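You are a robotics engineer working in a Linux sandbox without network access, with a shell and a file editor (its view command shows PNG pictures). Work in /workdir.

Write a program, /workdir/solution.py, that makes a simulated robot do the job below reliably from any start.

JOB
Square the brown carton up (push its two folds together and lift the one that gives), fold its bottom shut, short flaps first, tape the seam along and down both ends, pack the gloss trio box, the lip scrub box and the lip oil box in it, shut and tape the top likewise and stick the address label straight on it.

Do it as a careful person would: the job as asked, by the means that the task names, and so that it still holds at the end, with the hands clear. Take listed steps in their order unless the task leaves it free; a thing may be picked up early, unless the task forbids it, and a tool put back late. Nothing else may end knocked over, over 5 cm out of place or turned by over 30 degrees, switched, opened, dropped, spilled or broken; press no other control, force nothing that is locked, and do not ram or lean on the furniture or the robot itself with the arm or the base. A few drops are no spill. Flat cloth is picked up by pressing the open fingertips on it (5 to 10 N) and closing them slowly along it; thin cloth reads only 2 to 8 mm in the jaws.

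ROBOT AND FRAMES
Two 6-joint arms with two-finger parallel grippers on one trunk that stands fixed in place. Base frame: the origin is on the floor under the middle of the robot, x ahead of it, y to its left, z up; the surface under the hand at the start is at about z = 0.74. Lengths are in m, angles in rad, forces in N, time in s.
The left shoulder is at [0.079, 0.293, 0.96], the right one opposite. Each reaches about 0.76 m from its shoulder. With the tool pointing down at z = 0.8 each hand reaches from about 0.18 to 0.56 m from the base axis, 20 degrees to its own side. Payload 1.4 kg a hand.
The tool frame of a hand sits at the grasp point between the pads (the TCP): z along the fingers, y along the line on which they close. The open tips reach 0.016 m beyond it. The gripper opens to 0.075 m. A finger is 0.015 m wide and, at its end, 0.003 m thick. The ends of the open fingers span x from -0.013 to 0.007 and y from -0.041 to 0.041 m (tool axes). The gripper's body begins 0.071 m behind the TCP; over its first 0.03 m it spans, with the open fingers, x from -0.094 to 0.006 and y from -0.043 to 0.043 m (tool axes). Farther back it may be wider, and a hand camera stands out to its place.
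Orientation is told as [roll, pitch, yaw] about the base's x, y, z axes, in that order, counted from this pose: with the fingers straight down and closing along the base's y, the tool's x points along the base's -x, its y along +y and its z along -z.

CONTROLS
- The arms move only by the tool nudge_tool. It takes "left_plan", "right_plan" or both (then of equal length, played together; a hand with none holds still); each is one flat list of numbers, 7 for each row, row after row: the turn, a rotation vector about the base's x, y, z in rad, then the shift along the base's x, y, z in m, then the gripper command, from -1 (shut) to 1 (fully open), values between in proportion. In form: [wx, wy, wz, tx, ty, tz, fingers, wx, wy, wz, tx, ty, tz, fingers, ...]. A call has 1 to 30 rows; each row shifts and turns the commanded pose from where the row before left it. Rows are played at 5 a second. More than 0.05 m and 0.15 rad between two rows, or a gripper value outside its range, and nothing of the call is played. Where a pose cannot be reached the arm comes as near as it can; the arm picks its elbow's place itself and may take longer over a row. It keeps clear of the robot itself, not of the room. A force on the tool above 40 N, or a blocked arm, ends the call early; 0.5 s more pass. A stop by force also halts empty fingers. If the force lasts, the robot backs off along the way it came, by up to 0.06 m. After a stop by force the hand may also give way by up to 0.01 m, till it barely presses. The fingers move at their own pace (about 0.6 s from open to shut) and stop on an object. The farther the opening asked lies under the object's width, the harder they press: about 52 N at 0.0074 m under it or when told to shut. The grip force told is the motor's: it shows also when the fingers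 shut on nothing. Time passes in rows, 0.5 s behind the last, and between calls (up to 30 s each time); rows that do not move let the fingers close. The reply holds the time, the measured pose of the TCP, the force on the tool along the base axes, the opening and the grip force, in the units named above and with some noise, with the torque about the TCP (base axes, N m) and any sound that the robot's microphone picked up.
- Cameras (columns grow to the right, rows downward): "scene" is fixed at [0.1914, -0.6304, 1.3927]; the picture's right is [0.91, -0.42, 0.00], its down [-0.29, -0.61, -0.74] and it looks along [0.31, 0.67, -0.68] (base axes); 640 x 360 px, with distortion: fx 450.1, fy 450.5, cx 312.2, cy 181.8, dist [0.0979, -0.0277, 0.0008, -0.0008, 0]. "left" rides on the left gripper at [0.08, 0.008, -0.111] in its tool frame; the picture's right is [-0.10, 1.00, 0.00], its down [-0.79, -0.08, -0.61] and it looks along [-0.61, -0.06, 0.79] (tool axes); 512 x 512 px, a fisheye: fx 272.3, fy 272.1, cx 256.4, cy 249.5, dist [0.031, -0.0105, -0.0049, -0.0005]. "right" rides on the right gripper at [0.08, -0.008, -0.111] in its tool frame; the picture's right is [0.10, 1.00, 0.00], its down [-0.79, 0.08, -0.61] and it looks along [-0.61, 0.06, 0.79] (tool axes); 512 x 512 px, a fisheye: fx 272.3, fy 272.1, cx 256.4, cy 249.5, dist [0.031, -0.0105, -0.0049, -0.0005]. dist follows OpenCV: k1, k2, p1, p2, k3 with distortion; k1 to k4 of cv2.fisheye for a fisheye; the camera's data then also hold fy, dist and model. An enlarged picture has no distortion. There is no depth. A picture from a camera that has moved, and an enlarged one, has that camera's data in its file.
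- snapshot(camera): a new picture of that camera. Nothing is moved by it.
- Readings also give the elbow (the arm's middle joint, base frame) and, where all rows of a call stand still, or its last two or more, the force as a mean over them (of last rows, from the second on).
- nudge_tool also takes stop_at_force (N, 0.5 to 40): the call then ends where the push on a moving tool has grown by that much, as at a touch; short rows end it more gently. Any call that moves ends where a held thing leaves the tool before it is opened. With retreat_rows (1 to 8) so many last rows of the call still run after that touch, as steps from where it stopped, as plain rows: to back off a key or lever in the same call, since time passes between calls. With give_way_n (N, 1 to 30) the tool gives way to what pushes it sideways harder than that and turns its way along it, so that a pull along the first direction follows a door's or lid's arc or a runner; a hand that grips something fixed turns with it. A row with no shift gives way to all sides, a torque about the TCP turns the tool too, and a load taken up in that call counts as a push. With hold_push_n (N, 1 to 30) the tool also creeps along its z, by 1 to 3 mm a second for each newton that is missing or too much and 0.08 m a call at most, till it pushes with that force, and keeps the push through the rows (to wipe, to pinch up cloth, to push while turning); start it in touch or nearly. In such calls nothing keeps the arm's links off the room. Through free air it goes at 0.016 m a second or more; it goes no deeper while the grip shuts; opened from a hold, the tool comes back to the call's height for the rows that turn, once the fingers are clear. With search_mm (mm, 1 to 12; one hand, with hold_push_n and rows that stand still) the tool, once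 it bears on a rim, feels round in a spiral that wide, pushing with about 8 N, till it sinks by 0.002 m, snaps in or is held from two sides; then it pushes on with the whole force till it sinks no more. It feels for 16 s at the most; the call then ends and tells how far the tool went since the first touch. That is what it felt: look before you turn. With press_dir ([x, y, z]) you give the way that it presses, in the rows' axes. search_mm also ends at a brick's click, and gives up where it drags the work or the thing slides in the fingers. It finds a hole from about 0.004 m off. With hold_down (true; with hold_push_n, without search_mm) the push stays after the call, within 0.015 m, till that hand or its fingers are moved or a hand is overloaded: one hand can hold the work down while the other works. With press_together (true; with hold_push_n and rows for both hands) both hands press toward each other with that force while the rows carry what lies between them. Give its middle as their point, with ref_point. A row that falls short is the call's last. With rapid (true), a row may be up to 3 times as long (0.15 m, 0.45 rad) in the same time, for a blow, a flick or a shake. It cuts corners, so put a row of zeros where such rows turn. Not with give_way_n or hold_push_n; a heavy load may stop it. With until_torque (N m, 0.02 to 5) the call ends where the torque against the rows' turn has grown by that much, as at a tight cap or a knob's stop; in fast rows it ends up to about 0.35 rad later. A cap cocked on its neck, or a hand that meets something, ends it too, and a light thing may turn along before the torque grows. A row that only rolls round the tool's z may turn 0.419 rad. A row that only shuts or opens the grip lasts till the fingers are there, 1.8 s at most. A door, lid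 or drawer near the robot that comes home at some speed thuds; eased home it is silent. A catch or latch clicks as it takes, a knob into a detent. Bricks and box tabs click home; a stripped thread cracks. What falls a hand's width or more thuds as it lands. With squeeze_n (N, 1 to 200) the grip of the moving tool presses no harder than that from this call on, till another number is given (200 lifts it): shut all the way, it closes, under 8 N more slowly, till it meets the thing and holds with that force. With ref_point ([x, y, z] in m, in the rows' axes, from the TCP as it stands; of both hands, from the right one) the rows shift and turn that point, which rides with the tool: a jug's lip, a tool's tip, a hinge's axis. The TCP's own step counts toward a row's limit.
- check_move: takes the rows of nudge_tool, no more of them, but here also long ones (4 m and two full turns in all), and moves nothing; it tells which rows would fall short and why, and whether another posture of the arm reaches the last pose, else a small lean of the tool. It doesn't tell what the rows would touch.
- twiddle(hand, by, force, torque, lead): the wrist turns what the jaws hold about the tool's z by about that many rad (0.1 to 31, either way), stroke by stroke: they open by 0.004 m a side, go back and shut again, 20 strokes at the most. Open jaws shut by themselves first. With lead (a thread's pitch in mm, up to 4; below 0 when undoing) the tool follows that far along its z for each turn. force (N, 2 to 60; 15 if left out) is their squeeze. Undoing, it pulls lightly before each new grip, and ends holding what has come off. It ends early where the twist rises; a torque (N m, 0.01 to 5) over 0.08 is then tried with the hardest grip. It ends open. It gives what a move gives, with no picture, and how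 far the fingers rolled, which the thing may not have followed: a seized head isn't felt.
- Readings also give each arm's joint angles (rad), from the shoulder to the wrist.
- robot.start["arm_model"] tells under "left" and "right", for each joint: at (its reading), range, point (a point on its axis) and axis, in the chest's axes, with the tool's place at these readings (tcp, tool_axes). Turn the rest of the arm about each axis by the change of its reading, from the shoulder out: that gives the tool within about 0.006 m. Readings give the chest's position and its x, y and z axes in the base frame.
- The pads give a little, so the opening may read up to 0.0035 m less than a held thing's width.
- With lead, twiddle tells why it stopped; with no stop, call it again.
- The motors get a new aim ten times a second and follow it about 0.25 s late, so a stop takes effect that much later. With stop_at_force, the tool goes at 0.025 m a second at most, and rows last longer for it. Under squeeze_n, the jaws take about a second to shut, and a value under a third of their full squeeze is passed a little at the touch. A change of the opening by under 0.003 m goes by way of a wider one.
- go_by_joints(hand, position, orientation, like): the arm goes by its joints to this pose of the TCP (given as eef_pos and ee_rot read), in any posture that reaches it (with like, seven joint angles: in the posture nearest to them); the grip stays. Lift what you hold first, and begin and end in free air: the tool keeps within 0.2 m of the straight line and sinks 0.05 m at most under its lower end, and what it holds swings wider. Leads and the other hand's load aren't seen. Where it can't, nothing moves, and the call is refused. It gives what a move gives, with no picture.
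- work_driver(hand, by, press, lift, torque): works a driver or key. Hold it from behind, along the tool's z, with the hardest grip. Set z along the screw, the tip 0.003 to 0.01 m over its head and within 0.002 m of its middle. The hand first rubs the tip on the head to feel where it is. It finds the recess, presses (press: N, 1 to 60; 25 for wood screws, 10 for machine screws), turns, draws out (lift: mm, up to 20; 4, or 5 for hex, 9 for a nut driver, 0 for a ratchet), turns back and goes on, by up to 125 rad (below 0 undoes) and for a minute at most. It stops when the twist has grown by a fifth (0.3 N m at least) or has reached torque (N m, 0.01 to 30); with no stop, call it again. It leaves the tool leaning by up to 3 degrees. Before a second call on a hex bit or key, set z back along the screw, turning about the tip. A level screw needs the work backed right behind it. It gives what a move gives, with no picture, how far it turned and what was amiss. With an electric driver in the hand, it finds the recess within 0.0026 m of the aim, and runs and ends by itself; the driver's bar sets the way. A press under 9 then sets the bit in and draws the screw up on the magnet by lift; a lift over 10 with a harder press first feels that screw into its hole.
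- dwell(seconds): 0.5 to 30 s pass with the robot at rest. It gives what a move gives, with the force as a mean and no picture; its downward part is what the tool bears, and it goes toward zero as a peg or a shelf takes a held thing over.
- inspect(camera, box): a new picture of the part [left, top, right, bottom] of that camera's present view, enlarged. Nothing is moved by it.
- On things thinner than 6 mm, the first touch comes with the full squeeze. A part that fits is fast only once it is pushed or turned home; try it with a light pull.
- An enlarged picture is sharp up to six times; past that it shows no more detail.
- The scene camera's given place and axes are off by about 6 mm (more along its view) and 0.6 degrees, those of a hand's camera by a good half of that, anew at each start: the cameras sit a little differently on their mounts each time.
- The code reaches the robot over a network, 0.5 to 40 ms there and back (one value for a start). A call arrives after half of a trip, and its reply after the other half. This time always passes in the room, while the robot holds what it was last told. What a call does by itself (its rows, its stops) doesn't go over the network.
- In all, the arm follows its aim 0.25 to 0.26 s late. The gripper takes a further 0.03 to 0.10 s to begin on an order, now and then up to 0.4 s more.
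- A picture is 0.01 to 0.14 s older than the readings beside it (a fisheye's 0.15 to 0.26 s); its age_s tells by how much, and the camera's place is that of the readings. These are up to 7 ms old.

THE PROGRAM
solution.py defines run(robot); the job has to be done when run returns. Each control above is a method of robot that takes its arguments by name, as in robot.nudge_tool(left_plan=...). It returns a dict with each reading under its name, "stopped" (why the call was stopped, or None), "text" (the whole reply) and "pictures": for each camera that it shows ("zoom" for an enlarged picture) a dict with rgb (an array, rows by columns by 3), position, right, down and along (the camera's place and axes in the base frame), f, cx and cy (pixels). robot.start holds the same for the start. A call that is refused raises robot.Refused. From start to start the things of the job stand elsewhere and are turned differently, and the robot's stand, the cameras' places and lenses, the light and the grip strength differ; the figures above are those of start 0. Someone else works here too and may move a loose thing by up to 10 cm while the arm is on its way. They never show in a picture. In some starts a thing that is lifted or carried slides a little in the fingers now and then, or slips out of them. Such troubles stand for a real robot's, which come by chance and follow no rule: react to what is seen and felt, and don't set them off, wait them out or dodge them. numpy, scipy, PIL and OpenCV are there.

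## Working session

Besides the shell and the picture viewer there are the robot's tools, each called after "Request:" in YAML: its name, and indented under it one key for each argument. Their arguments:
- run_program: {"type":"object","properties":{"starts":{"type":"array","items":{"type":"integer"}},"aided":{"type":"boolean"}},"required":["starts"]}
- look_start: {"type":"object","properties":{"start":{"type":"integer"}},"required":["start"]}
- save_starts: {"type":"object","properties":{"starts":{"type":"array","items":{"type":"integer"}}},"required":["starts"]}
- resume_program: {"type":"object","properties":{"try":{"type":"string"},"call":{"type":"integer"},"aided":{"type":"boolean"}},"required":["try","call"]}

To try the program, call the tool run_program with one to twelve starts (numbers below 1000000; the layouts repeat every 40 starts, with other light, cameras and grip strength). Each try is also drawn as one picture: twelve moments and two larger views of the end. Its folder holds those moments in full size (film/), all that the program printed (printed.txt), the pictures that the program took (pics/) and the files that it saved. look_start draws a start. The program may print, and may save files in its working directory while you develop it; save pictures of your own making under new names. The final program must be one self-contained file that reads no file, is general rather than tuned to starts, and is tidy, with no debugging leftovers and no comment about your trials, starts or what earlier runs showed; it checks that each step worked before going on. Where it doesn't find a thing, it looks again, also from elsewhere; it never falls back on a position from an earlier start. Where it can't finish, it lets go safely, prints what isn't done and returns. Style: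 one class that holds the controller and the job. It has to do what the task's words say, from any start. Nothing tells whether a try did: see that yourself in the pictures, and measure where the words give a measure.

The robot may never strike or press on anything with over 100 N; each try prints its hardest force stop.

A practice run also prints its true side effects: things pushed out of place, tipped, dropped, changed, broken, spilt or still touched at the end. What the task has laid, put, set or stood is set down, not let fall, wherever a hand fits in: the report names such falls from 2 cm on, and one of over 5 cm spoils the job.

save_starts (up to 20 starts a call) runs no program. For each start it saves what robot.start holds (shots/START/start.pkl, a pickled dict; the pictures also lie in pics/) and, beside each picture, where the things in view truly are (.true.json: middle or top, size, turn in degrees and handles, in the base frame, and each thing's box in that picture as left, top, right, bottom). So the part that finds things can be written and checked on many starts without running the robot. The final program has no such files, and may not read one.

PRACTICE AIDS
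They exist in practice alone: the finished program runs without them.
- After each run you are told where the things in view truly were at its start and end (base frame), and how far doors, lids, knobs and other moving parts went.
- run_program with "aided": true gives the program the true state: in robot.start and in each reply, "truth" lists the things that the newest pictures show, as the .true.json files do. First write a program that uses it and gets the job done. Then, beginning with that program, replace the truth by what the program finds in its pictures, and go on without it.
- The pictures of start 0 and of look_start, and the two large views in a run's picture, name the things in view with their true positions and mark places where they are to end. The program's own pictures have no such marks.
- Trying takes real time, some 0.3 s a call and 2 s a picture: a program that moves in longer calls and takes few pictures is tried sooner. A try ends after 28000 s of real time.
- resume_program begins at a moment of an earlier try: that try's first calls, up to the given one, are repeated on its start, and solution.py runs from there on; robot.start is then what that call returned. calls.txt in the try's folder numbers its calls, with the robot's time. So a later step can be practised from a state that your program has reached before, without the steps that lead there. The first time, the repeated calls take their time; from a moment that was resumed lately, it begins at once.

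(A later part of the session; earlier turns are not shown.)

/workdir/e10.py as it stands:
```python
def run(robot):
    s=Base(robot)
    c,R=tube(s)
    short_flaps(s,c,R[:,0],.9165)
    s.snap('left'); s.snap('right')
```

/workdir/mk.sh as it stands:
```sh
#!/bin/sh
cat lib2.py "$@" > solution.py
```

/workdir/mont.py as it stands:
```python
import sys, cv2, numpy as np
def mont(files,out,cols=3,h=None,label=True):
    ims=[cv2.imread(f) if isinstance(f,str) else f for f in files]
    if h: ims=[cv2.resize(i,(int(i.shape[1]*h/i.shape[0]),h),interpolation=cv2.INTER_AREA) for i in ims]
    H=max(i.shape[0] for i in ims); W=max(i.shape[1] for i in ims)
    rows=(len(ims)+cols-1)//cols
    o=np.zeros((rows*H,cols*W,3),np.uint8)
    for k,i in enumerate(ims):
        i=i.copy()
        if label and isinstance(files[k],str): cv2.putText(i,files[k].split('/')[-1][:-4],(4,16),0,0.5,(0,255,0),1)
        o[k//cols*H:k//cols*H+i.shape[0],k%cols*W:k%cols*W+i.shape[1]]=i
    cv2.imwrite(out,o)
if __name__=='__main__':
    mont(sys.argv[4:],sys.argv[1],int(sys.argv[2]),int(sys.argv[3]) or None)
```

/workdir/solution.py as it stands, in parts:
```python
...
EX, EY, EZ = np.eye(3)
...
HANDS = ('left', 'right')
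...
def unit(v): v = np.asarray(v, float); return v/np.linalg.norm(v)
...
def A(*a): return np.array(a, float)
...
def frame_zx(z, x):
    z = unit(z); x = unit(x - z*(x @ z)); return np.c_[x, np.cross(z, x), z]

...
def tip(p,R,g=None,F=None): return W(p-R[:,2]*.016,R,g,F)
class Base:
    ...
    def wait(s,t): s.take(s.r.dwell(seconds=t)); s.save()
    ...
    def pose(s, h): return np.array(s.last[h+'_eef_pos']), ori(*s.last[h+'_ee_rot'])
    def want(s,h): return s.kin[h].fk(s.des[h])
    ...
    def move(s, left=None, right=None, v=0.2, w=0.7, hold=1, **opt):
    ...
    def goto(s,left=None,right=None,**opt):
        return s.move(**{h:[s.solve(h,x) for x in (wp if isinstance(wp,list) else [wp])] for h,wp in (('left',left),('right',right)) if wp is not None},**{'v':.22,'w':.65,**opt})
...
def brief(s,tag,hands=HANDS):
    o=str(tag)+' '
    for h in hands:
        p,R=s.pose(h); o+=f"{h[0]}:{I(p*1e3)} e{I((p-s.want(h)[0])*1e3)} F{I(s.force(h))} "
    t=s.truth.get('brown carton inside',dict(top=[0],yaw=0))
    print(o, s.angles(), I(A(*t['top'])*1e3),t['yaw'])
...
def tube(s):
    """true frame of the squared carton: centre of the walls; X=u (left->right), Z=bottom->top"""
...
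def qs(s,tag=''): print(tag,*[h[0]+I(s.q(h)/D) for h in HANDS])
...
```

```bash
cd /workdir; R=$(ls -d runs/* | tail -1); cat $R/log.txt; tail -1 $R/calls.txt; python3 mont.py v/m.png 3 300 $R/film/0[68]*.png $R/film/11*.png $R/0*.png
```

```text
restored (np.float64(0.1200000000000001), '/workdir/runs/026_start26/states.pkl', 53.2)
   tube 11 397,-79,871 u 0,-100,0 w 0,0,-100 res 2.4
 l30,12,91,55,70,-59 r4,5,99,66,63,-86
touch l:395,46,990 e0,0,0 F-4,3,-2 r:392,-205,990 e-2,-2,0 F-1,-2,0  ftf=1 lbf=2 rbf=1 rw=88 398,-75,916 -90.0
20 l:394,29,989 e-1,4,0 F-6,8,0 r:391,-190,987 e-4,-8,-2 F-3,-4,0  ftf=1 lbf=13 rbf=12 rw=88 397,-76,916 -90.0
45 l:396,21,968 e1,20,-10 F-3,11,0 r:390,-168,974 e-4,-9,-4 F0,-6,6  bbf=-2 ftf=2 lbf=22 rbf=41 rw=84 395,-76,916 -90.0
70 l:398,20,949 e3,35,-9 F2,8,8 r:389,-159,954 e-5,-17,-4 F0,-6,8  bbf=-4 fbf=-1 ftf=2 lbf=26 rbf=65 rw=86 394,-84,916 -90.0
90 l:405,22,940 e10,43,3 F4,7,14 r:398,-157,947 e4,-21,10 F0,-6,16  bbf=-7 btf=7 fbf=-1 ftf=2 lbf=29 rbf=72 rw=86 403,-85,916 -90.0
115 l:410,4,931 e16,23,20 F1,3,18 r:388,-154,902 e-6,-15,-10 F0,0,5  bbf=-1 btf=7 fbf=-1 ftf=-2 lbf=26 rbf=115 rw=88 403,-110,916 -92.0
135 l:412,5,931 e17,13,38 F0,2,16 r:386,-161,883 e-8,-13,-10 F1,0,3  bbf=-1 btf=7 fbf=-1 ftf=-3 lbf=23 rbf=127 rw=89 404,-114,916 -92.0
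 l40,22,93,36,78,-48 r20,11,115,38,69,-68
free l:396,62,1013 e1,0,-3 F5,-3,2 r:394,-220,1013 e0,-1,-3 F0,1,-3  bbf=-1 btf=7 fbf=-1 lbf=12 rbf=76 rw=88 397,-144,916 -89.0
   tube 11 397,-147,871 u 1,-100,0 w 0,0,-100 res 2.3
32 81.9 s snapshot
```

View /workdir/v/m.png

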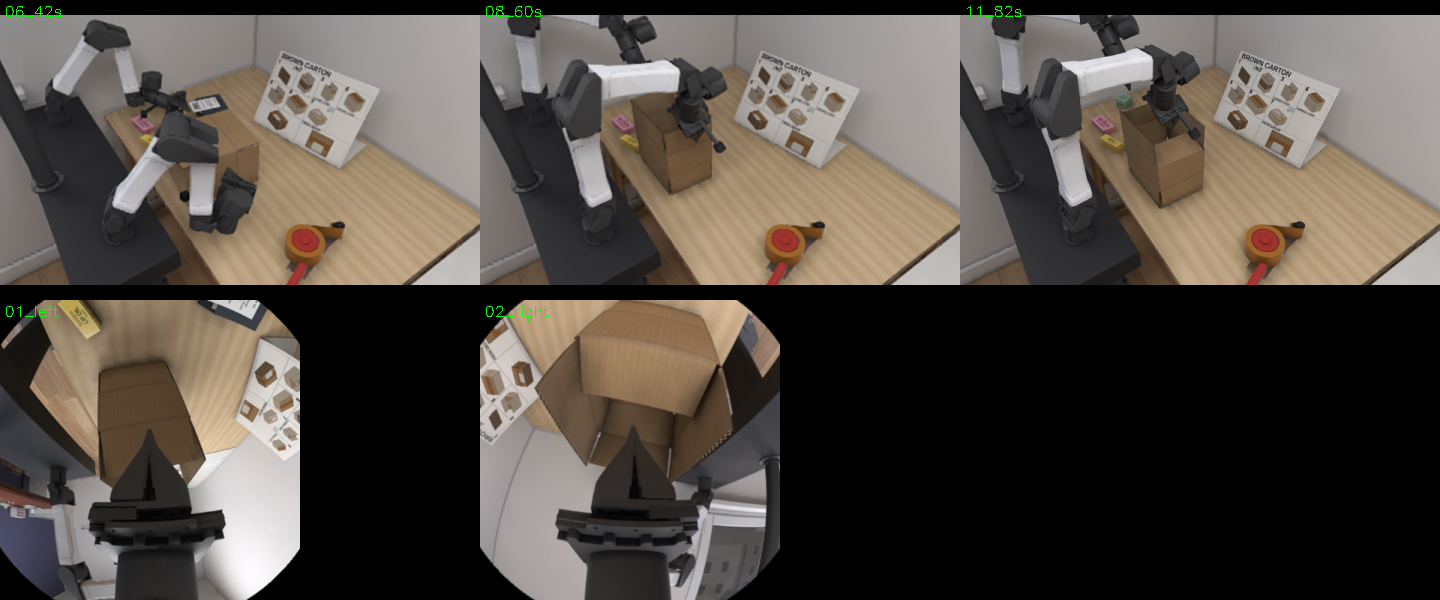

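```bash
cd /workdir; cat > ff.py <<'E'
def short_flaps(s,c,u,zh,T=10,amax=140):
    f=np.cross(EZ,u); c=A(c[0],c[1],zh); F={h:6. for h in HANDS}
    def geo(h,a):
        n=u*(1 if h=='left' else -1); return n,EZ*np.cos(a*D)+n*np.sin(a*D),n*np.cos(a*D)-EZ*np.sin(a*D)
    def W2(a,r=.064,out=0,k=0,lean=28):
        o={}
        for h in HANDS:
            n,e,m=geo(h,a)
            z=unit(-EZ*np.cos(lean*D)+n*np.sin(lean*D)+f*.15)
            o[h]=tip(c-n*.11+e*r-m*(.006+out),frame_zx(z,-n),-1,k*F[h]*m)
        return o
    def seq(*L): return {h:[x[h] for x in L] for h in HANDS}
    s.goto(**W2(0,out=.04)); qs(s)
    s.move(**W2(0,out=.0),v=.06); brief(s,'touch')
    for a in (15,30,45,60,75,90,105,120,130,amax):
        s.move(**W2(a,k=min(a/25,1)),v=.04); brief(s,f"{a} {F['left']:.1f} {F['right']:.1f}")
        for h in HANDS: F[h]=float(np.clip(F[h]+200*(s.want(h)[0]-s.pose(h)[0])@geo(h,a)[2],2,12))
    qs(s); s.wait(T); brief(s,'held')
    s.move(**seq(W2(115,k=.4),W2(85),W2(60,r=.07,out=.02),W2(10,r=.08,out=.03)),v=.07); brief(s,'free'); return tube(s)
E
./mk.sh sq.py fl.py ff.py e10.py; sed -i "s/s.snap('left'); s.snap('right')/pass/" solution.py
```

```text
(no output)
```

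Request:
resume_program:
  try: "026_start26"
  call: 20
  aided: true

```text
start 26: the program ran to its end; ended at 89 s after 14 calls; force stops 0; side effects: none; picture: runs/028_start26/film.png
truly, at the start (base frame, m): brown carton middle [0.428, -0.116, 0.742], turned -101.0 degrees; gloss trio box middle [0.338, 0.254, 0.753], turned 96.0 degrees; brown carton inside top [0.384, -0.107, 0.823], turned -101.0 degrees; lip scrub box middle [0.483, 0.357, 0.76], turned -58.0 degrees; lip oil box middle [0.317, 0.119, 0.756], turned 109.0 degrees; address label middle [0.579, 0.162, 0.815], turned -103.0 degrees; brown carton left bottom flap middle [0.348, -0.07, 0.748], turned to 0.0 degrees (shut 90.0, open 0.0); brown carton front bottom flap middle [0.338, -0.099, 0.742], turned to 0.0 degrees (shut 90.0, open 0.0); brown carton left wall middle [0.434, -0.086, 0.748], turned to 2.0 degrees (shut 90.0, open 0.0); brown carton back bottom flap middle [0.308, -0.256, 0.751], turned to 0.0 degrees (shut 90.0, open 0.0); brown carton back wall middle [0.398, -0.273, 0.751], turned to 178.0 degrees (shut 90.0, open 0.0); brown carton right bottom flap middle [0.307, -0.286, 0.745], turned to -0.0 degrees (shut 90.0, open 0.0); brown carton left top flap middle [0.52, -0.103, 0.748], turned to 0.0 degrees (shut 90.0, open 0.0); brown carton front top flap middle [0.518, -0.133, 0.742], turned to 0.0 degrees (shut 90.0, open 0.0); brown carton right wall middle [0.392, -0.303, 0.745], turned to 2.0 degrees (shut 90.0, open 0.0); label feeder middle [0.604, 0.156, 0.777], turned -103.0 degrees
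truly, at the end (base frame, m): brown carton middle [0.317, -0.075, 0.871], turned -91.0 degrees; gloss trio box middle [0.338, 0.254, 0.753], turned 96.0 degrees; brown carton inside top [0.399, -0.076, 0.916], turned -91.0 degrees; lip scrub box middle [0.483, 0.357, 0.76], turned -58.0 degrees; lip oil box middle [0.317, 0.119, 0.756], turned 109.0 degrees; address label middle [0.579, 0.162, 0.815], turned -103.0 degrees; brown carton right bottom flap middle [0.4, -0.15, 0.921], turned to 85.7 degrees (shut 90.0, open 0.0); brown carton left bottom flap middle [0.398, -0.008, 0.918], turned to 90.5 degrees (shut 90.0, open 0.0); brown carton left wall middle [0.4, 0.033, 0.871], turned to 87.6 degrees (shut 90.0, open 0.0); brown carton right wall middle [0.398, -0.191, 0.871], turned to 87.6 degrees (shut 90.0, open 0.0); brown carton front bottom flap middle [0.316, -0.075, 0.963], turned to -1.4 degrees (shut 90.0, open 0.0); brown carton back bottom flap middle [0.482, -0.083, 0.963], turned to -1.4 degrees (shut 90.0, open 0.0); brown carton back wall middle [0.481, -0.083, 0.871], turned to 92.4 degrees (shut 90.0, open 0.0); brown carton left top flap middle [0.4, 0.033, 0.784], turned to -0.0 degrees (shut 90.0, open 0.0); brown carton right top flap middle [0.397, -0.191, 0.784], turned to -0.0 degrees (shut 90.0, open 0.0); brown carton front top flap middle [0.318, -0.075, 0.78], turned to 0.6 degrees (shut 90.0, open 0.0)
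truly, parts that move: brown carton left bottom flap turns from 90 (shut) to 0 (open) degrees: 0 at the start, 0 to 149.3 on the way, 90.5 at the end; brown carton front bottom flap turns from 90 (shut) to 0 (open) degrees: 0 at the start, -1.5 to 0.4 on the way, -1.4 at the end; brown carton left wall turns from 90 (shut) to 0 (open) degrees: 2 at the start, 2 to 87.8 on the way, 87.6 at the end; brown carton back bottom flap turns from 90 (shut) to 0 (open) degrees: 0 at the start, -1.4 to 0 on the way, -1.4 at the end; brown carton back wall turns from 90 (shut) to 0 (open) degrees: 178 at the start, 92.2 to 178 on the way, 92.4 at the end; brown carton right bottom flap turns from 90 (shut) to 0 (open) degrees: -0 at the start, -0 to 141.9 on the way, 85.7 at the end; brown carton left top flap turns from 90 (shut) to 0 (open) degrees: 0 at the start, 0 to 0 on the way, -0 at the end; brown carton front top flap turns from 90 (shut) to 0 (open) degrees: 0 at the start, 0 to 1.7 on the way, 0.6 at the end
```

```bash
cd /workdir; R=$(ls -d runs/* | tail -1); cat $R/log.txt; tail -1 $R/calls.txt
```

```text
restored (np.float64(0.12200000000000011), '/workdir/runs/026_start26/states.pkl', 53.2)
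   tube 11 397,-79,871 u 0,-100,0 w 0,0,-100 res 2.4
 l30,12,90,56,71,-58 r4,5,98,67,63,-85
touch l:393,46,993 e-2,1,-2 F-4,3,-2 r:392,-203,994 e-2,-1,0 F-2,-2,-1  ftf=1 lbf=2 rbf=2 rw=88 395,-75,916 -89.0
15 6.0 6.0 l:395,30,991 e0,1,-3 F-6,9,-2 r:390,-186,993 e-4,-1,-1 F-3,-4,0  ftf=1 lbf=13 rbf=14 rw=88 395,-75,916 -89.0
30 6.1 6.1 l:392,12,980 e-3,0,-9 F-4,8,0 r:390,-166,983 e-5,3,-5 F0,-6,3  ftf=2 lbf=32 rbf=34 rw=87 395,-75,916 -89.0
45 5.3 5.0 l:391,1,972 e-4,3,-8 F-3,7,1 r:390,-156,976 e-4,-1,-4 F0,-4,4  ftf=2 lbf=46 rbf=45 rw=87 395,-75,916 -89.0
60 4.6 4.5 l:390,-7,962 e-4,7,-6 F1,4,5 r:391,-145,962 e-4,-2,-6 F1,-3,5  ftf=2 lbf=60 rbf=60 rw=87 395,-75,916 -89.0
75 4.2 3.8 l:391,-12,951 e-4,10,-2 F2,2,8 r:392,-140,950 e-3,-4,-3 F-1,-3,6  bbf=-1 fbf=-1 ftf=1 lbf=74 rbf=73 rw=87 395,-75,916 -89.0
90 4.4 3.4 l:392,-13,932 e-3,12,-5 F1,2,7 r:392,-138,934 e-3,-6,-2 F0,-2,5  bbf=-1 fbf=-2 ftf=1 lbf=102 rbf=90 rw=88 395,-75,916 -89.0
105 3.4 2.9 l:397,-22,917 e2,3,-2 F1,-2,5 r:393,-140,918 e-1,-7,-2 F0,1,5  bbf=-1 fbf=-2 ftf=1 lbf=116 rbf=108 rw=88 395,-75,916 -89.0
120 2.8 2.1 l:394,-18,901 e-1,1,-3 F0,-2,3 r:395,-137,905 e0,1,2 F0,1,4  bbf=-1 fbf=-2 ftf=1 lbf=130 rbf=117 rw=88 395,-75,916 -89.0
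130 2.1 2.5 l:393,-15,891 e-2,-1,-3 F2,-5,3 r:392,-144,894 e-2,-1,1 F0,3,5  bbf=-1 fbf=-2 ftf=1 lbf=138 rbf=128 rw=88 395,-75,916 -89.0
140 2.0 2.6 l:392,-8,880 e-3,-1,-5 F3,-6,1 r:392,-152,884 e-2,-2,-1 F0,3,4  bbf=-1 fbf=-2 ftf=1 lbf=149 rbf=140 rw=88 395,-75,916 -89.0
 l41,27,96,33,75,-48 r20,11,116,34,67,-69
held l:392,-8,880 e-3,-1,-5 F4,-6,0 r:392,-153,883 e-2,-3,-2 F0,2,4  bbf=-1 fbf=-1 ftf=1 lbf=149 rbf=142 rw=88 395,-75,916 -89.0
free l:397,60,1015 e2,-1,-1 F4,-3,2 r:395,-218,1013 e1,0,-3 F0,1,-3  bbf=-1 fbf=-1 ftf=1 lbf=90 rbf=86 rw=88 395,-75,916 -89.0
   tube 11 399,-79,871 u -2,-100,0 w 0,0,-100 res 2.6
34 88.8 s nudge_tool
```

```bash
cd /workdir; ls; wc -l *.py
```

```text
__pycache__
dev.py
e1.py
e10.py
e2.py
e3.py
e4.py
e5.py
e6.py
e7.py
e8.py
e9.py
ff.py
fl.py
lib.py
lib2.py
maps.py
mk.sh
mont.py
pics
runs
shots
solution.py
sq.py
start0
v
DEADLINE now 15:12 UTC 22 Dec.
SQUARING WORKS (run 019, e7.py): closed fingers, closing dir along u; left leaning out 25deg (undercut), right leaning in 8deg (overhang); 15N, lift right fold 60mm, then 25N -> opens to 25deg (limited by fold height).
Walls spring back ~62deg (92->30, 117->52): must over-fold to ~152. Opens at 15-20N. Base.save()/states.pkl restores my controller state on resume_program; s.mem for own data.
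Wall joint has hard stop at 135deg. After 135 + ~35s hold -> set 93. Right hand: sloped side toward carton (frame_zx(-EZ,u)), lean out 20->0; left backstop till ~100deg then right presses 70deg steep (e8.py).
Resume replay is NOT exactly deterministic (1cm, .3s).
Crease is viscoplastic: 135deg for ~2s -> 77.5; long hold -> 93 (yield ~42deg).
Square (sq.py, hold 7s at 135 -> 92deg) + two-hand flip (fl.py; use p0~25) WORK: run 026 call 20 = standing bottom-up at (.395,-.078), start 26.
   41 dev.py
   20 e1.py
    5 e10.py
   10 e2.py
   12 e3.py
   16 e4.py
   14 e5.py
    9 e6.py
   20 e7.py
   20 e8.py
    6 e9.py
   19 ff.py
   22 fl.py
  186 lib.py
  244 lib2.py
   23 maps.py
   14 mont.py
  308 solution.py
   18 sq.py
 1007 total
```

```bash
cd /workdir; cat lib2.py
```

```text
import numpy as np, cv2, json, pickle
from scipy.spatial.transform import Rotation as Rot
np.set_printoptions(precision=4, suppress=True, linewidth=200)
R0 = np.diag([-1., 1., -1.])
EX, EY, EZ = np.eye(3)
D = np.pi/180
HANDS = ('left', 'right')
def rv(v): return Rot.from_rotvec(np.asarray(v, float)).as_matrix()
def logR(R): return Rot.from_matrix(R).as_rotvec()
def unit(v): v = np.asarray(v, float); return v/np.linalg.norm(v)
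def ori(roll=0, pitch=0, yaw=0): return Rot.from_euler('xyz', [roll, pitch, yaw]).as_matrix() @ R0
def rpy(R): return Rot.from_matrix(R @ R0).as_euler('xyz')
def A(*a): return np.array(a, float)
def frame_zy(z, y):
    z = unit(z); y = unit(y - z*(y @ z)); return np.c_[np.cross(y, z), y, z]
def frame_zx(z, x):
    z = unit(z); x = unit(x - z*(x @ z)); return np.c_[x, np.cross(z, x), z]

KIN0 = {'arm_model': {'left': {'at': [0.33161, 0.30543, 0.0, 1.57219, 1.25507, 1.57219, 0.32236], 'range': [[-2.58309, 3.01942], [-1.53589, 2.05949], [0.0, 0.0], [0.03491, 3.05433], [-1.53589, 1.53589], [0.03491, 3.10669], [-2.05949, 2.05949]], 'point': [[0.06, 0.3, -0.0409], [0.0789, 0.2935, 0.0], [0.0789, 0.2935, 0.0], [0.154, 0.2676, 0.2518], [0.3919, 0.1857, 0.235], [0.4299, 0.1727, 0.1613], [0.3929, 0.1855, 0.1257]], 'axis': [[0.0, 0.0, -1.0], [0.3255, 0.9455, 0.0], [0.0, 0.0, 0.0], [0.3255, 0.9455, 0.0], [0.3255, 0.9455, 0.0], [0.9455, -0.3255, 0.009], [-0.009, 0.0016, 1.0]], 'slides': [False, False, False, False, False, False, False], 'tcp': [0.3501, 0.1857, -0.0057], 'tool_axes': [[-0.9999, 0.0091, -0.009], [0.0091, 1.0, -0.0015], [0.009, -0.0016, -1.0]]}, 'right': {'at': [0.78418, 0.31817, 0.0, 1.55369, 1.25768, 1.58877, 0.7669], 'range': [[-2.58309, 3.01942], [-1.53589, 2.05949], [0.0, 0.0], [0.03491, 3.05433], [-1.53589, 1.53589], [0.03491, 3.10669], [-2.05949, 2.05949]], 'point': [[0.06, -0.3, -0.0409], [0.0741, -0.2859, 0.0], [0.0741, -0.2859, 0.0], [0.1326, -0.2275, 0.2507], [0.3109, -0.0497, 0.2354], [0.3395, -0.0212, 0.1619], [0.3123, -0.0493, 0.1261]], 'axis': [[0.0, 0.0, 1.0], [-0.7062, 0.708, 0.0], [0.0, 0.0, 0.0], [-0.7062, 0.708, 0.0], [-0.7062, 0.708, 0.0], [-0.708, -0.7062, -0.012], [0.0212, -0.0043, -0.9998]], 'slides': [False, False, False, False, False, False, False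], 'tcp': [0.2711, -0.0506, -0.0058], 'tool_axes': [[-0.9996, -0.0172, -0.0212], [-0.0171, 0.9998, -0.0046], [0.0212, -0.0043, -0.9998]]}}, 'chest axes': [[1.0, 0.0004, 0.0], [-0.0004, 1.0, 0.0], [0.0, 0.0, 1.0]], 'chest position': [-0.0001, -0.0001, 0.9599]}
class Kin:
    J = [0, 1, 3, 4, 5, 6]
    def __init__(s, start, hand):
        m = start['arm_model'][hand]
        C = np.array(start['chest axes']).T; c = np.array(start['chest position'])
        s.at = np.array(m['at'])[s.J]; s.lim = np.array(m['range'])[s.J]
        s.pt = np.array(m['point'])[s.J] @ C.T + c
        s.ax = np.array(m['axis'])[s.J] @ C.T; s.ax /= np.linalg.norm(s.ax, axis=1)[:, None]
        s.p = C @ np.array(m['tcp']) + c
        s.R = Rot.from_matrix(C @ np.array(m['tool_axes']).T).as_matrix()
    def fk(s, q, full=False):
        R = np.eye(3); t = np.zeros(3); P = []; Ax = []
        for i in range(6):
            P.append(R @ s.pt[i] + t); Ax.append(R @ s.ax[i])
            Ri = cv2.Rodrigues(s.ax[i]*(q[i]-s.at[i]))[0]
            t = R @ (s.pt[i] - Ri @ s.pt[i]) + t; R = R @ Ri
        p = R @ s.p + t; R = R @ s.R
        if not full: return p, R
        P = np.array(P); Ax = np.array(Ax)
        return p, R, np.vstack([np.cross(Ax, p-P).T, Ax.T]), P
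    def ik(s, p, R, q=None, n=40):
        q = s.at.copy() if q is None else np.array(q, float)
        W = A(1, 1, 1, .2, .2, .2)
        for _ in range(n):
            p1, R1, J, _ = s.fk(q, True)
            e = np.r_[p-p1, cv2.Rodrigues(R @ R1.T)[0].ravel()]*W
            if e @ e < 1e-9: break
            J = J*W[:, None]
            d = J.T @ np.linalg.solve(J @ J.T + 1e-4*np.eye(6), e)
            q = np.clip(q + d*min(1, .4/np.abs(d).max()), s.lim[:, 0], s.lim[:, 1])
        return q, np.linalg.norm(e)

def project(cam, P):
    P = np.asarray(P, float) - cam['position']
    x, y, z = P @ cam['right'], P @ cam['down'], P @ cam['along']
    m = cam.get('model'); k = cam.get('dist')
    if m == 'fisheye':
        r = np.hypot(x, y) + 1e-12; t = np.arctan2(r, z); t2 = t*t
        g = t*(1+t2*(k[0]+t2*(k[1]+t2*(k[2]+t2*k[3]))))/r
        x, y = x*g, y*g
    else:
        x, y = x/z, y/z
        if m == 'radial':
            r2 = x*x+y*y; g = 1+r2*(k[0]+r2*(k[1]+r2*k[4]))
            x, y = x*g+2*k[2]*x*y+k[3]*(r2+2*x*x), y*g+k[2]*(r2+2*y*y)+2*k[3]*x*y
    return np.stack([cam['cx']+cam['f']*x, cam['cy']+cam.get('fy', cam['f'])*y], -1)
def rays(cam, px):
    px = np.asarray(px, float)
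    x = (px[..., 0]-cam['cx'])/cam['f']; y = (px[..., 1]-cam['cy'])/cam.get('fy', cam['f'])
    m = cam.get('model'); k = cam.get('dist'); z = np.ones_like(x)
    if m == 'fisheye':
        r = np.hypot(x, y)+1e-12; t = r.copy()
        for _ in range(8):
            t2 = t*t; t = r/(1+t2*(k[0]+t2*(k[1]+t2*(k[2]+t2*k[3]))))
        x, y, z = x/r*np.sin(t), y/r*np.sin(t), np.cos(t)
    elif m == 'radial':
        x0, y0 = x, y
        for _ in range(8):
            r2 = x*x+y*y; g = 1+r2*(k[0]+r2*(k[1]+r2*k[4]))
            x, y = (x0-2*k[2]*x*y-k[3]*(r2+2*x*x))/g, (y0-k[2]*(r2+2*y*y)-2*k[3]*x*y)/g
    d = x[..., None]*np.asarray(cam['right'])+y[..., None]*np.asarray(cam['down'])+z[..., None]*np.asarray(cam['along'])
    return d/np.linalg.norm(d, axis=-1, keepdims=True)
def on_plane(cam, px, z):
    d = rays(cam, px); o = np.asarray(cam['position'])
    return o + d*((z-o[2])/d[..., 2])[..., None]

KP=A(80,80,80,10,10,10)
FRIC=A(.45,1.25,.9,1.0,.85,.85)*D
class W:
    """waypoint: TCP pose, grip, force that the tool is to exert (at tool point 'at')"""
    def __init__(s,p=None,R=None,g=None,F=None,q=None): s.p,s.R,s.g,s.F,s.q=p,R,g,F,q
def tip(p,R,g=None,F=None): return W(p-R[:,2]*.016,R,g,F)
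class Base:
    def __init__(s, robot):
        s.r = robot; s.last = robot.start; s.truth = {}; s.n = 0
        s.take(robot.start)
        s.kin = {h: Kin(KIN0 if 'arm_model' not in robot.start else robot.start, h) for h in HANDS}
        s.grip = {h: float(np.clip(s.last[h+'_grip_width']/0.0375-1,-1,1)) if s.last[h+'_grasp_force'] < 2 else -1. for h in HANDS}
        s.cmd={}; s.des={}; s.sgn={}; s.F={}; s.bias={h:np.zeros(6) for h in HANDS}; s.load={h:(0.,A(0,0,0)) for h in HANDS}
        for h in HANDS: s.sync(h)
        s.mem={}; s.saved={}
        if robot.start['time_s']>0:
            import glob
            best=(9,)
            for i,f in enumerate(sorted(glob.glob('/workdir/runs/*/states.pkl'))[::-1][:40]):
                for k,v in pickle.load(open(f,'rb')).items():
                    d=np.abs(np.array(k)-s.key()); d=d[0]/max(3,k[0]*.05)+d[1:].sum()*30+i*.002
                    if d<best[0]: best=(d,f,k[0],v)
            print('restored',best[:3]); s.__dict__.update(pickle.loads(best[3])); s.take(robot.start)
    def key(s): return (round(s.last['time_s'],1),*np.round(s.last['left_eef_pos'],3),*np.round(s.last['right_eef_pos'],3))
    def save(s):
        s.saved[s.key()]=pickle.dumps({k:getattr(s,k) for k in ('cmd','des','sgn','F','grip','bias','load','mem','truth')}); pickle.dump(s.saved,open('states.pkl','wb'))
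    def wait(s,t): s.take(s.r.dwell(seconds=t)); s.save()
    def sync(s,h):
        s.cmd[h]=s.pose(h); s.des[h]=s.kin[h].ik(*s.pose(h),s.q(h))[0]; s.sgn[h]=np.zeros(6); s.F[h]=np.zeros(3)
    def take(s, r):
        if 'left_eef_pos' in r: s.last = r
        for t in r.get('truth', []) or []: s.truth[t['name']] = t
        return r
    def pose(s, h): return np.array(s.last[h+'_eef_pos']), ori(*s.last[h+'_ee_rot'])
    def want(s,h): return s.kin[h].fk(s.des[h])
    def q(s, h): return s.kin[h].ik(*s.pose(h),np.array(s.last[h+'_joint angles'])[Kin.J])[0]
    def force(s, h): return np.array(s.last[h+'_force'])
    def aim(s,h,q,sgn,F):
        k=s.kin[h]; p,R,J,_=k.fk(q,True); m,at=s.load[h]
        tau=J.T@(np.r_[F,np.cross(R[:,2]*.016,F)]+m*np.r_[EZ,np.cross(R@at,EZ)])
        return k.fk(np.clip(q+s.bias[h]+FRIC*sgn+tau/KP,k.lim[:,0]+.005,k.lim[:,1]-.005))
    def move(s, left=None, right=None, v=0.2, w=0.7, hold=1, **opt):
        paths = {h: (p if isinstance(p, list) else [p]) for h, p in (('left', left), ('right', right)) if p is not None}
        cur={h:(s.des[h],s.sgn[h],s.F[h],s.grip[h]) for h in paths}; steps=[]
        for i in range(max(map(len,paths.values()))):
            seg={}; n=1
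            for h,path in paths.items():
                wp=path[min(i,len(path)-1)]; q0,_,F0,g0=cur[h]; p0,R0_=s.kin[h].fk(q0)
                if wp.q is not None:
                    p,R=s.kin[h].fk(wp.q); n=max(n,np.abs(wp.q-q0).max()/(w/5))
                else: p=p0 if wp.p is None else np.array(wp.p,float); R=R0_ if wp.R is None else wp.R
                a=logR(R@R0_.T); F=np.zeros(3) if wp.F is None else np.array(wp.F,float)
                seg[h]=(wp,q0,p0,R0_,p-p0,a,F0,F,g0 if wp.g is None else float(wp.g))
                n=max(n,np.linalg.norm(p-p0)/(v/5),np.linalg.norm(a)/(w/5),np.linalg.norm(F-F0)/4)
            n=int(np.ceil(n-1e-6))
            for t in np.arange(1,n+1)/n:
                for h,(wp,q0,p0,R0_,d,a,F0,F,g) in seg.items():
                    if wp.q is not None: q=q0+(wp.q-q0)*t
                    else:
                        q,e=s.kin[h].ik(p0+d*t,rv(a*t)@R0_,cur[h][0])
                        if e>2e-3: print('UNREACH',h,p0+d*t,round(e,4),np.round(q/D))
                    cur[h]=(q,np.clip(cur[h][1]+(q-cur[h][0])/(.15*D),-1,1),F0+(F-F0)*t,g)
                steps.append(dict(cur))
        return s.play(steps+[steps[-1]]*hold,**opt)
    def play(s,steps,**opt):
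        rows=[]; cmd={h:s.cmd[h] for h in steps[0]}
        for st in steps:
            d={}
            for h,(q,sgn,F,g) in st.items():
                p,R=s.aim(h,q,sgn,F); d[h]=np.r_[logR(R@cmd[h][1].T),p-cmd[h][0]]
            n=int(max(max(np.linalg.norm(x[:3])/.149,np.linalg.norm(x[3:])/.0495) for x in d.values()))+1
            for _ in range(n):
                cmd={h:(cmd[h][0]+x[3:]/n,rv(x[:3]/n)@cmd[h][1]) for h,x in d.items()}
                rows.append(({h:[*map(float,x/n),st[h][3]] for h,x in d.items()},cmd,st))
        for i in range(0,len(rows),30):
            part=rows[i:i+30]
            r=s.take(s.r.nudge_tool(**{h+'_plan':[x for row in part for x in row[0][h]] for h in cmd},**opt))
            for h in cmd:
                s.cmd[h]=part[-1][1][h]; s.des[h],s.sgn[h],s.F[h],s.grip[h]=part[-1][2][h]
            for l in r['text'].split('\n'):
                if not l.startswith(('time_s', 'left_', 'right_', 'chest', 'left joints', 'right joints', 'truth')): print('   TXT', l[:300])
            if r['stopped'] or 'out of reach' in r['text']:
                print('   STOP', r['stopped'])
                for h in cmd: s.sync(h)
                break
        s.save()
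        return r
    def solve(s,h,wp):
        k=s.kin[h]; q,e=k.ik(wp.p,wp.R,s.des[h])
        if e>1e-3: q,e=k.ik(wp.p,wp.R)
        if e>1e-3: print('UNREACHABLE',h,wp.p,np.round(q/D),e)
        return W(g=wp.g,F=wp.F,q=q)
    def goto(s,left=None,right=None,**opt):
        return s.move(**{h:[s.solve(h,x) for x in (wp if isinstance(wp,list) else [wp])] for h,wp in (('left',left),('right',right)) if wp is not None},**{'v':.22,'w':.65,**opt})
    def settle(s,*hands,tol=.0015,n=4):
        for _ in range(n):
            st={}
            for h in hands:
                e=s.des[h]-s.q(h); lever=np.linalg.norm(s.kin[h].fk(s.des[h],True)[2][:3],axis=0)
                if np.linalg.norm(s.pose(h)[0]-s.want(h)[0])<tol and np.abs(e).max()<.8*D: continue
                go=np.abs(e)*np.maximum(lever,.08)>tol*.35
                s.bias[h]=s.bias[h]+e*go
                st[h]=(s.des[h],np.where(go,np.sign(e),s.sgn[h]),s.F[h],s.grip[h])
            if not st: break
            s.play([st]*2)
    def snap(s, cam, name=None):
        r = s.take(s.r.snapshot(camera=cam)); p = r['pictures'][cam]
        return s.keep(p, name, cam)
    def keep(s, p, name, cam):
        s.n += 1
        name = f"{s.n:02d}_{name or cam}"
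        cv2.imwrite(name+'.png', p['rgb'][:, :, ::-1])
        pickle.dump(dict(cam={k: v for k, v in p.items() if k != 'rgb'}, which=cam, last={k: v for k, v in s.last.items() if k not in ('pictures', 'text')}, truth=dict(s.truth), cmd=dict(s.cmd)), open(name+'.pkl', 'wb'))
        return p
    def zoom(s, cam, box, name=None):
        r = s.take(s.r.inspect(camera=cam, box=[int(b) for b in box])); return s.keep(r['pictures']['zoom'], name, cam)
    def angles(s):
        return ' '.join(f"{''.join(x[0] for x in n.split()[2:])}={t['now']:.0f}" for n, t in sorted(s.truth.items()) if 'now' in t and abs(t['now'])>.5 and 'back wall' not in n and 'left wall' not in n)
import builtins
_log=open('log.txt','w') if not __name__.startswith('lib') else None
def print(*a,**k):
    if _log: builtins.print(*a,file=_log,flush=True)
    else: builtins.print(*a,**k)
def carton_true(truth):
    t=truth['brown carton inside']; y=t['yaw']*D
    R=np.c_[A(np.cos(y),np.sin(y),0),A(-np.sin(y),np.cos(y),0),EZ]
    p=np.array(t['top'])+R[:,1]*.045; p[2]=.74
    return p,R
def I(x): return ','.join(str(int(round(v))) for v in x)
def brief(s,tag,hands=HANDS):
    o=str(tag)+' '
    for h in hands:
        p,R=s.pose(h); o+=f"{h[0]}:{I(p*1e3)} e{I((p-s.want(h)[0])*1e3)} F{I(s.force(h))} "
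    t=s.truth.get('brown carton inside',dict(top=[0],yaw=0))
    print(o, s.angles(), I(A(*t['top'])*1e3),t['yaw'])
def jlog(s,tag,hands=HANDS):
    print(tag,*[f"{h[0]} e{I((s.pose(h)[0]-s.want(h)[0])*1e3)} q{I((s.q(h)-s.des[h])/D*10)} b{I(s.bias[h]/D*10)}" for h in hands])
def tipzoom(s,h,half=70,name=None):
    x=256
    return s.zoom(h,[x-half,215-half,x+half,215+half],name)

def tube(s):
    """true frame of the squared carton: centre of the walls; X=u (left->right), Z=bottom->top"""
    a=[];b=[]
    for t in s.last['truth']:
        n=t['name'].split()
        if n[:2]!=['brown','carton'] or 'centre' not in t: continue
        side=n[2] if len(n)>2 else 'front'
        d={'front':EY,'back':-EY,'left':-EX,'right':EX}[side]; long=side in('front','back'); r=.08 if long else .11
        if n[-1]=='flap':
            z=EZ if n[3]=='top' else -EZ; an=t['now']*D
            p=d*r+z*(.05 if long else .0465)+rv(np.cross(d,z)*an)@(z*.04+d*.0015)
        else: p=d*(r+.0015)
        a.append(p); b.append(t['centre'])
    a=np.array(a);b=np.array(b); R=Rot.align_vectors(b-b.mean(0),a-a.mean(0))[0].as_matrix()
    c=b.mean(0)-R@a.mean(0)
    print('   tube',len(a),I(c*1e3),'u',I(R[:,0]*100),'w',I(R[:,2]*100),'res',round(np.abs(a@R.T+c-b).max()*1e3,1))
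    return c,R
def qs(s,tag=''): print(tag,*[h[0]+I(s.q(h)/D) for h in HANDS])
```

```bash
cd /workdir; cat sq.py fl.py ff.py e10.py mk.sh
```

```text
def square(s,T=10):
    c,C=carton_true(s.truth); u,w=C[:,0],C[:,1]
    def P(a,b,z): return c+C@A(a,b-.01,z)
    def RL(a): return rv(w*-a*D)@frame_zx(-EZ,-w)
    def RR(a): return rv(w*a*D)@frame_zx(-EZ,u)
    s.goto(left=tip(P(-.125,0,.05),RL(25),-1),right=tip(P(.29,0,.05),RR(20),-1))
    s.move(left=tip(P(-.119,0,.0),RL(25)),right=tip(P(.287,0,.002),RR(20)),v=.05); brief(s,'down')
    def stage(F,th,a,b,steep=None,out=0):
        f=A(.11+.16*np.cos(th*D),0,.16*np.sin(th*D)); d=C@unit(f+A(.11,0,0))
        if steep: d=C@A(np.cos(steep*D),0,np.sin(steep*D))
        return tip(P(-.113,0,0),RL(a),F=F*d-3*EZ),tip(P(*f+A(.004+out,0,-.003)),RR(b),F=-F*d)
    for st in ((15,0,25,20),(15,22,25,15),(22,22,25,15),(9,45,30,10),(6,75,35,0),(5,93,42,0),(9,97,42,0,70)):
        l,r=stage(*st); r=s.move(left=l,right=r,v=.08,w=.4)
    brief(s,f'{st}')
    s.move(left=[tip(P(-.19,-.03,.07),RL(42))],v=.1); s.goto(left=W(A(.28,.26,.92),ori(0,-.2,0)));  brief(s,'left away')
    s.move(right=[stage(7,118,0,0,75)[1],stage(7,135,0,0,80)[1]],v=.06); brief(s,135)
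    if T: s.wait(T)
    s.move(right=[stage(2,118,0,0,75)[1],stage(0,100,0,0,75,.005)[1],stage(0,80,0,0,75,.015)[1],tip(P(.17,0,.2),RR(0))],v=.08); brief(s,'free')
def flip(s,c,u,z1,to=None,gam=40,p0=12,yaw1=None):
    """turn the carton by 90 deg about u; c: middle of the end walls"""
    u=unit(A(u[0],u[1],0)); f=np.cross(EZ,u)
    to=c if to is None else A(*to[:2],0); c1=A(to[0],to[1],z1)
    def W2(c,a,out=0,F=0,g=.2,u=u):
        f=np.cross(EZ,u); d=f*np.cos((a+p0)*D)-EZ*np.sin((a+p0)*D); o={}
        for h,k in (('left',1),('right',-1)):
            n=u*k; z=n*np.cos(gam*D)+d*np.sin(gam*D)
            o[h]=tip(c-n*(.115+out),frame_zx(z,-d),g,F*n)
        return o
    def seq(*L): return {h:[x[h] for x in L] for h in HANDS}
    s.goto(**W2(c+EZ*.05,0,.05)); qs(s)
    s.move(**seq(W2(c,0,.015)),v=.1); brief(s,'near')
    s.move(**seq(W2(c,0,0,0),W2(c,0,0,6)),v=.04); brief(s,'grip'); qs(s)
    L=[]
    u1=u if yaw1 is None else A(np.cos(yaw1),np.sin(yaw1),0)
    for a in range(0,91,15):
        m=c+(c1-c)*a/90; m[2]=max(m[2],.74+max(np.abs(A(c[2]-.74,z1-.74)@A(np.cos(a*D),np.sin(a*D))),0))+.015
        L.append(W2(m,a,0,6,u=unit(u+(u1-u)*a/90)))
    s.move(**seq(*L),v=.1,w=.5); brief(s,'turned'); qs(s); tube(s)
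    s.move(**seq(W2(c1-EZ*.003,90,0,6,u=u1)),v=.04); brief(s,'down'); tube(s)
    s.move(**seq(W2(c1,90,0,0,u=u1),W2(c1,90,.03,u=u1)),v=.06); brief(s,'free'); return tube(s)
def short_flaps(s,c,u,zh,T=10,amax=140):
    f=np.cross(EZ,u); c=A(c[0],c[1],zh); F={h:6. for h in HANDS}
    def geo(h,a):
        n=u*(1 if h=='left' else -1); return n,EZ*np.cos(a*D)+n*np.sin(a*D),n*np.cos(a*D)-EZ*np.sin(a*D)
    def W2(a,r=.064,out=0,k=0,lean=28):
        o={}
        for h in HANDS:
            n,e,m=geo(h,a)
            z=unit(-EZ*np.cos(lean*D)+n*np.sin(lean*D)+f*.15)
            o[h]=tip(c-n*.11+e*r-m*(.006+out),frame_zx(z,-n),-1,k*F[h]*m)
        return o
    def seq(*L): return {h:[x[h] for x in L] for h in HANDS}
    s.goto(**W2(0,out=.04)); qs(s)
    s.move(**W2(0,out=.0),v=.06); brief(s,'touch')
    for a in (15,30,45,60,75,90,105,120,130,amax):
        s.move(**W2(a,k=min(a/25,1)),v=.04); brief(s,f"{a} {F['left']:.1f} {F['right']:.1f}")
        for h in HANDS: F[h]=float(np.clip(F[h]+200*(s.want(h)[0]-s.pose(h)[0])@geo(h,a)[2],2,12))
    qs(s); s.wait(T); brief(s,'held')
    s.move(**seq(W2(115,k=.4),W2(85),W2(60,r=.07,out=.02),W2(10,r=.08,out=.03)),v=.07); brief(s,'free'); return tube(s)
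def run(robot):
    s=Base(robot)
    c,R=tube(s)
    short_flaps(s,c,R[:,0],.9165)
    s.snap('left'); s.snap('right')
#!/bin/sh
cat lib2.py "$@" > solution.py
```

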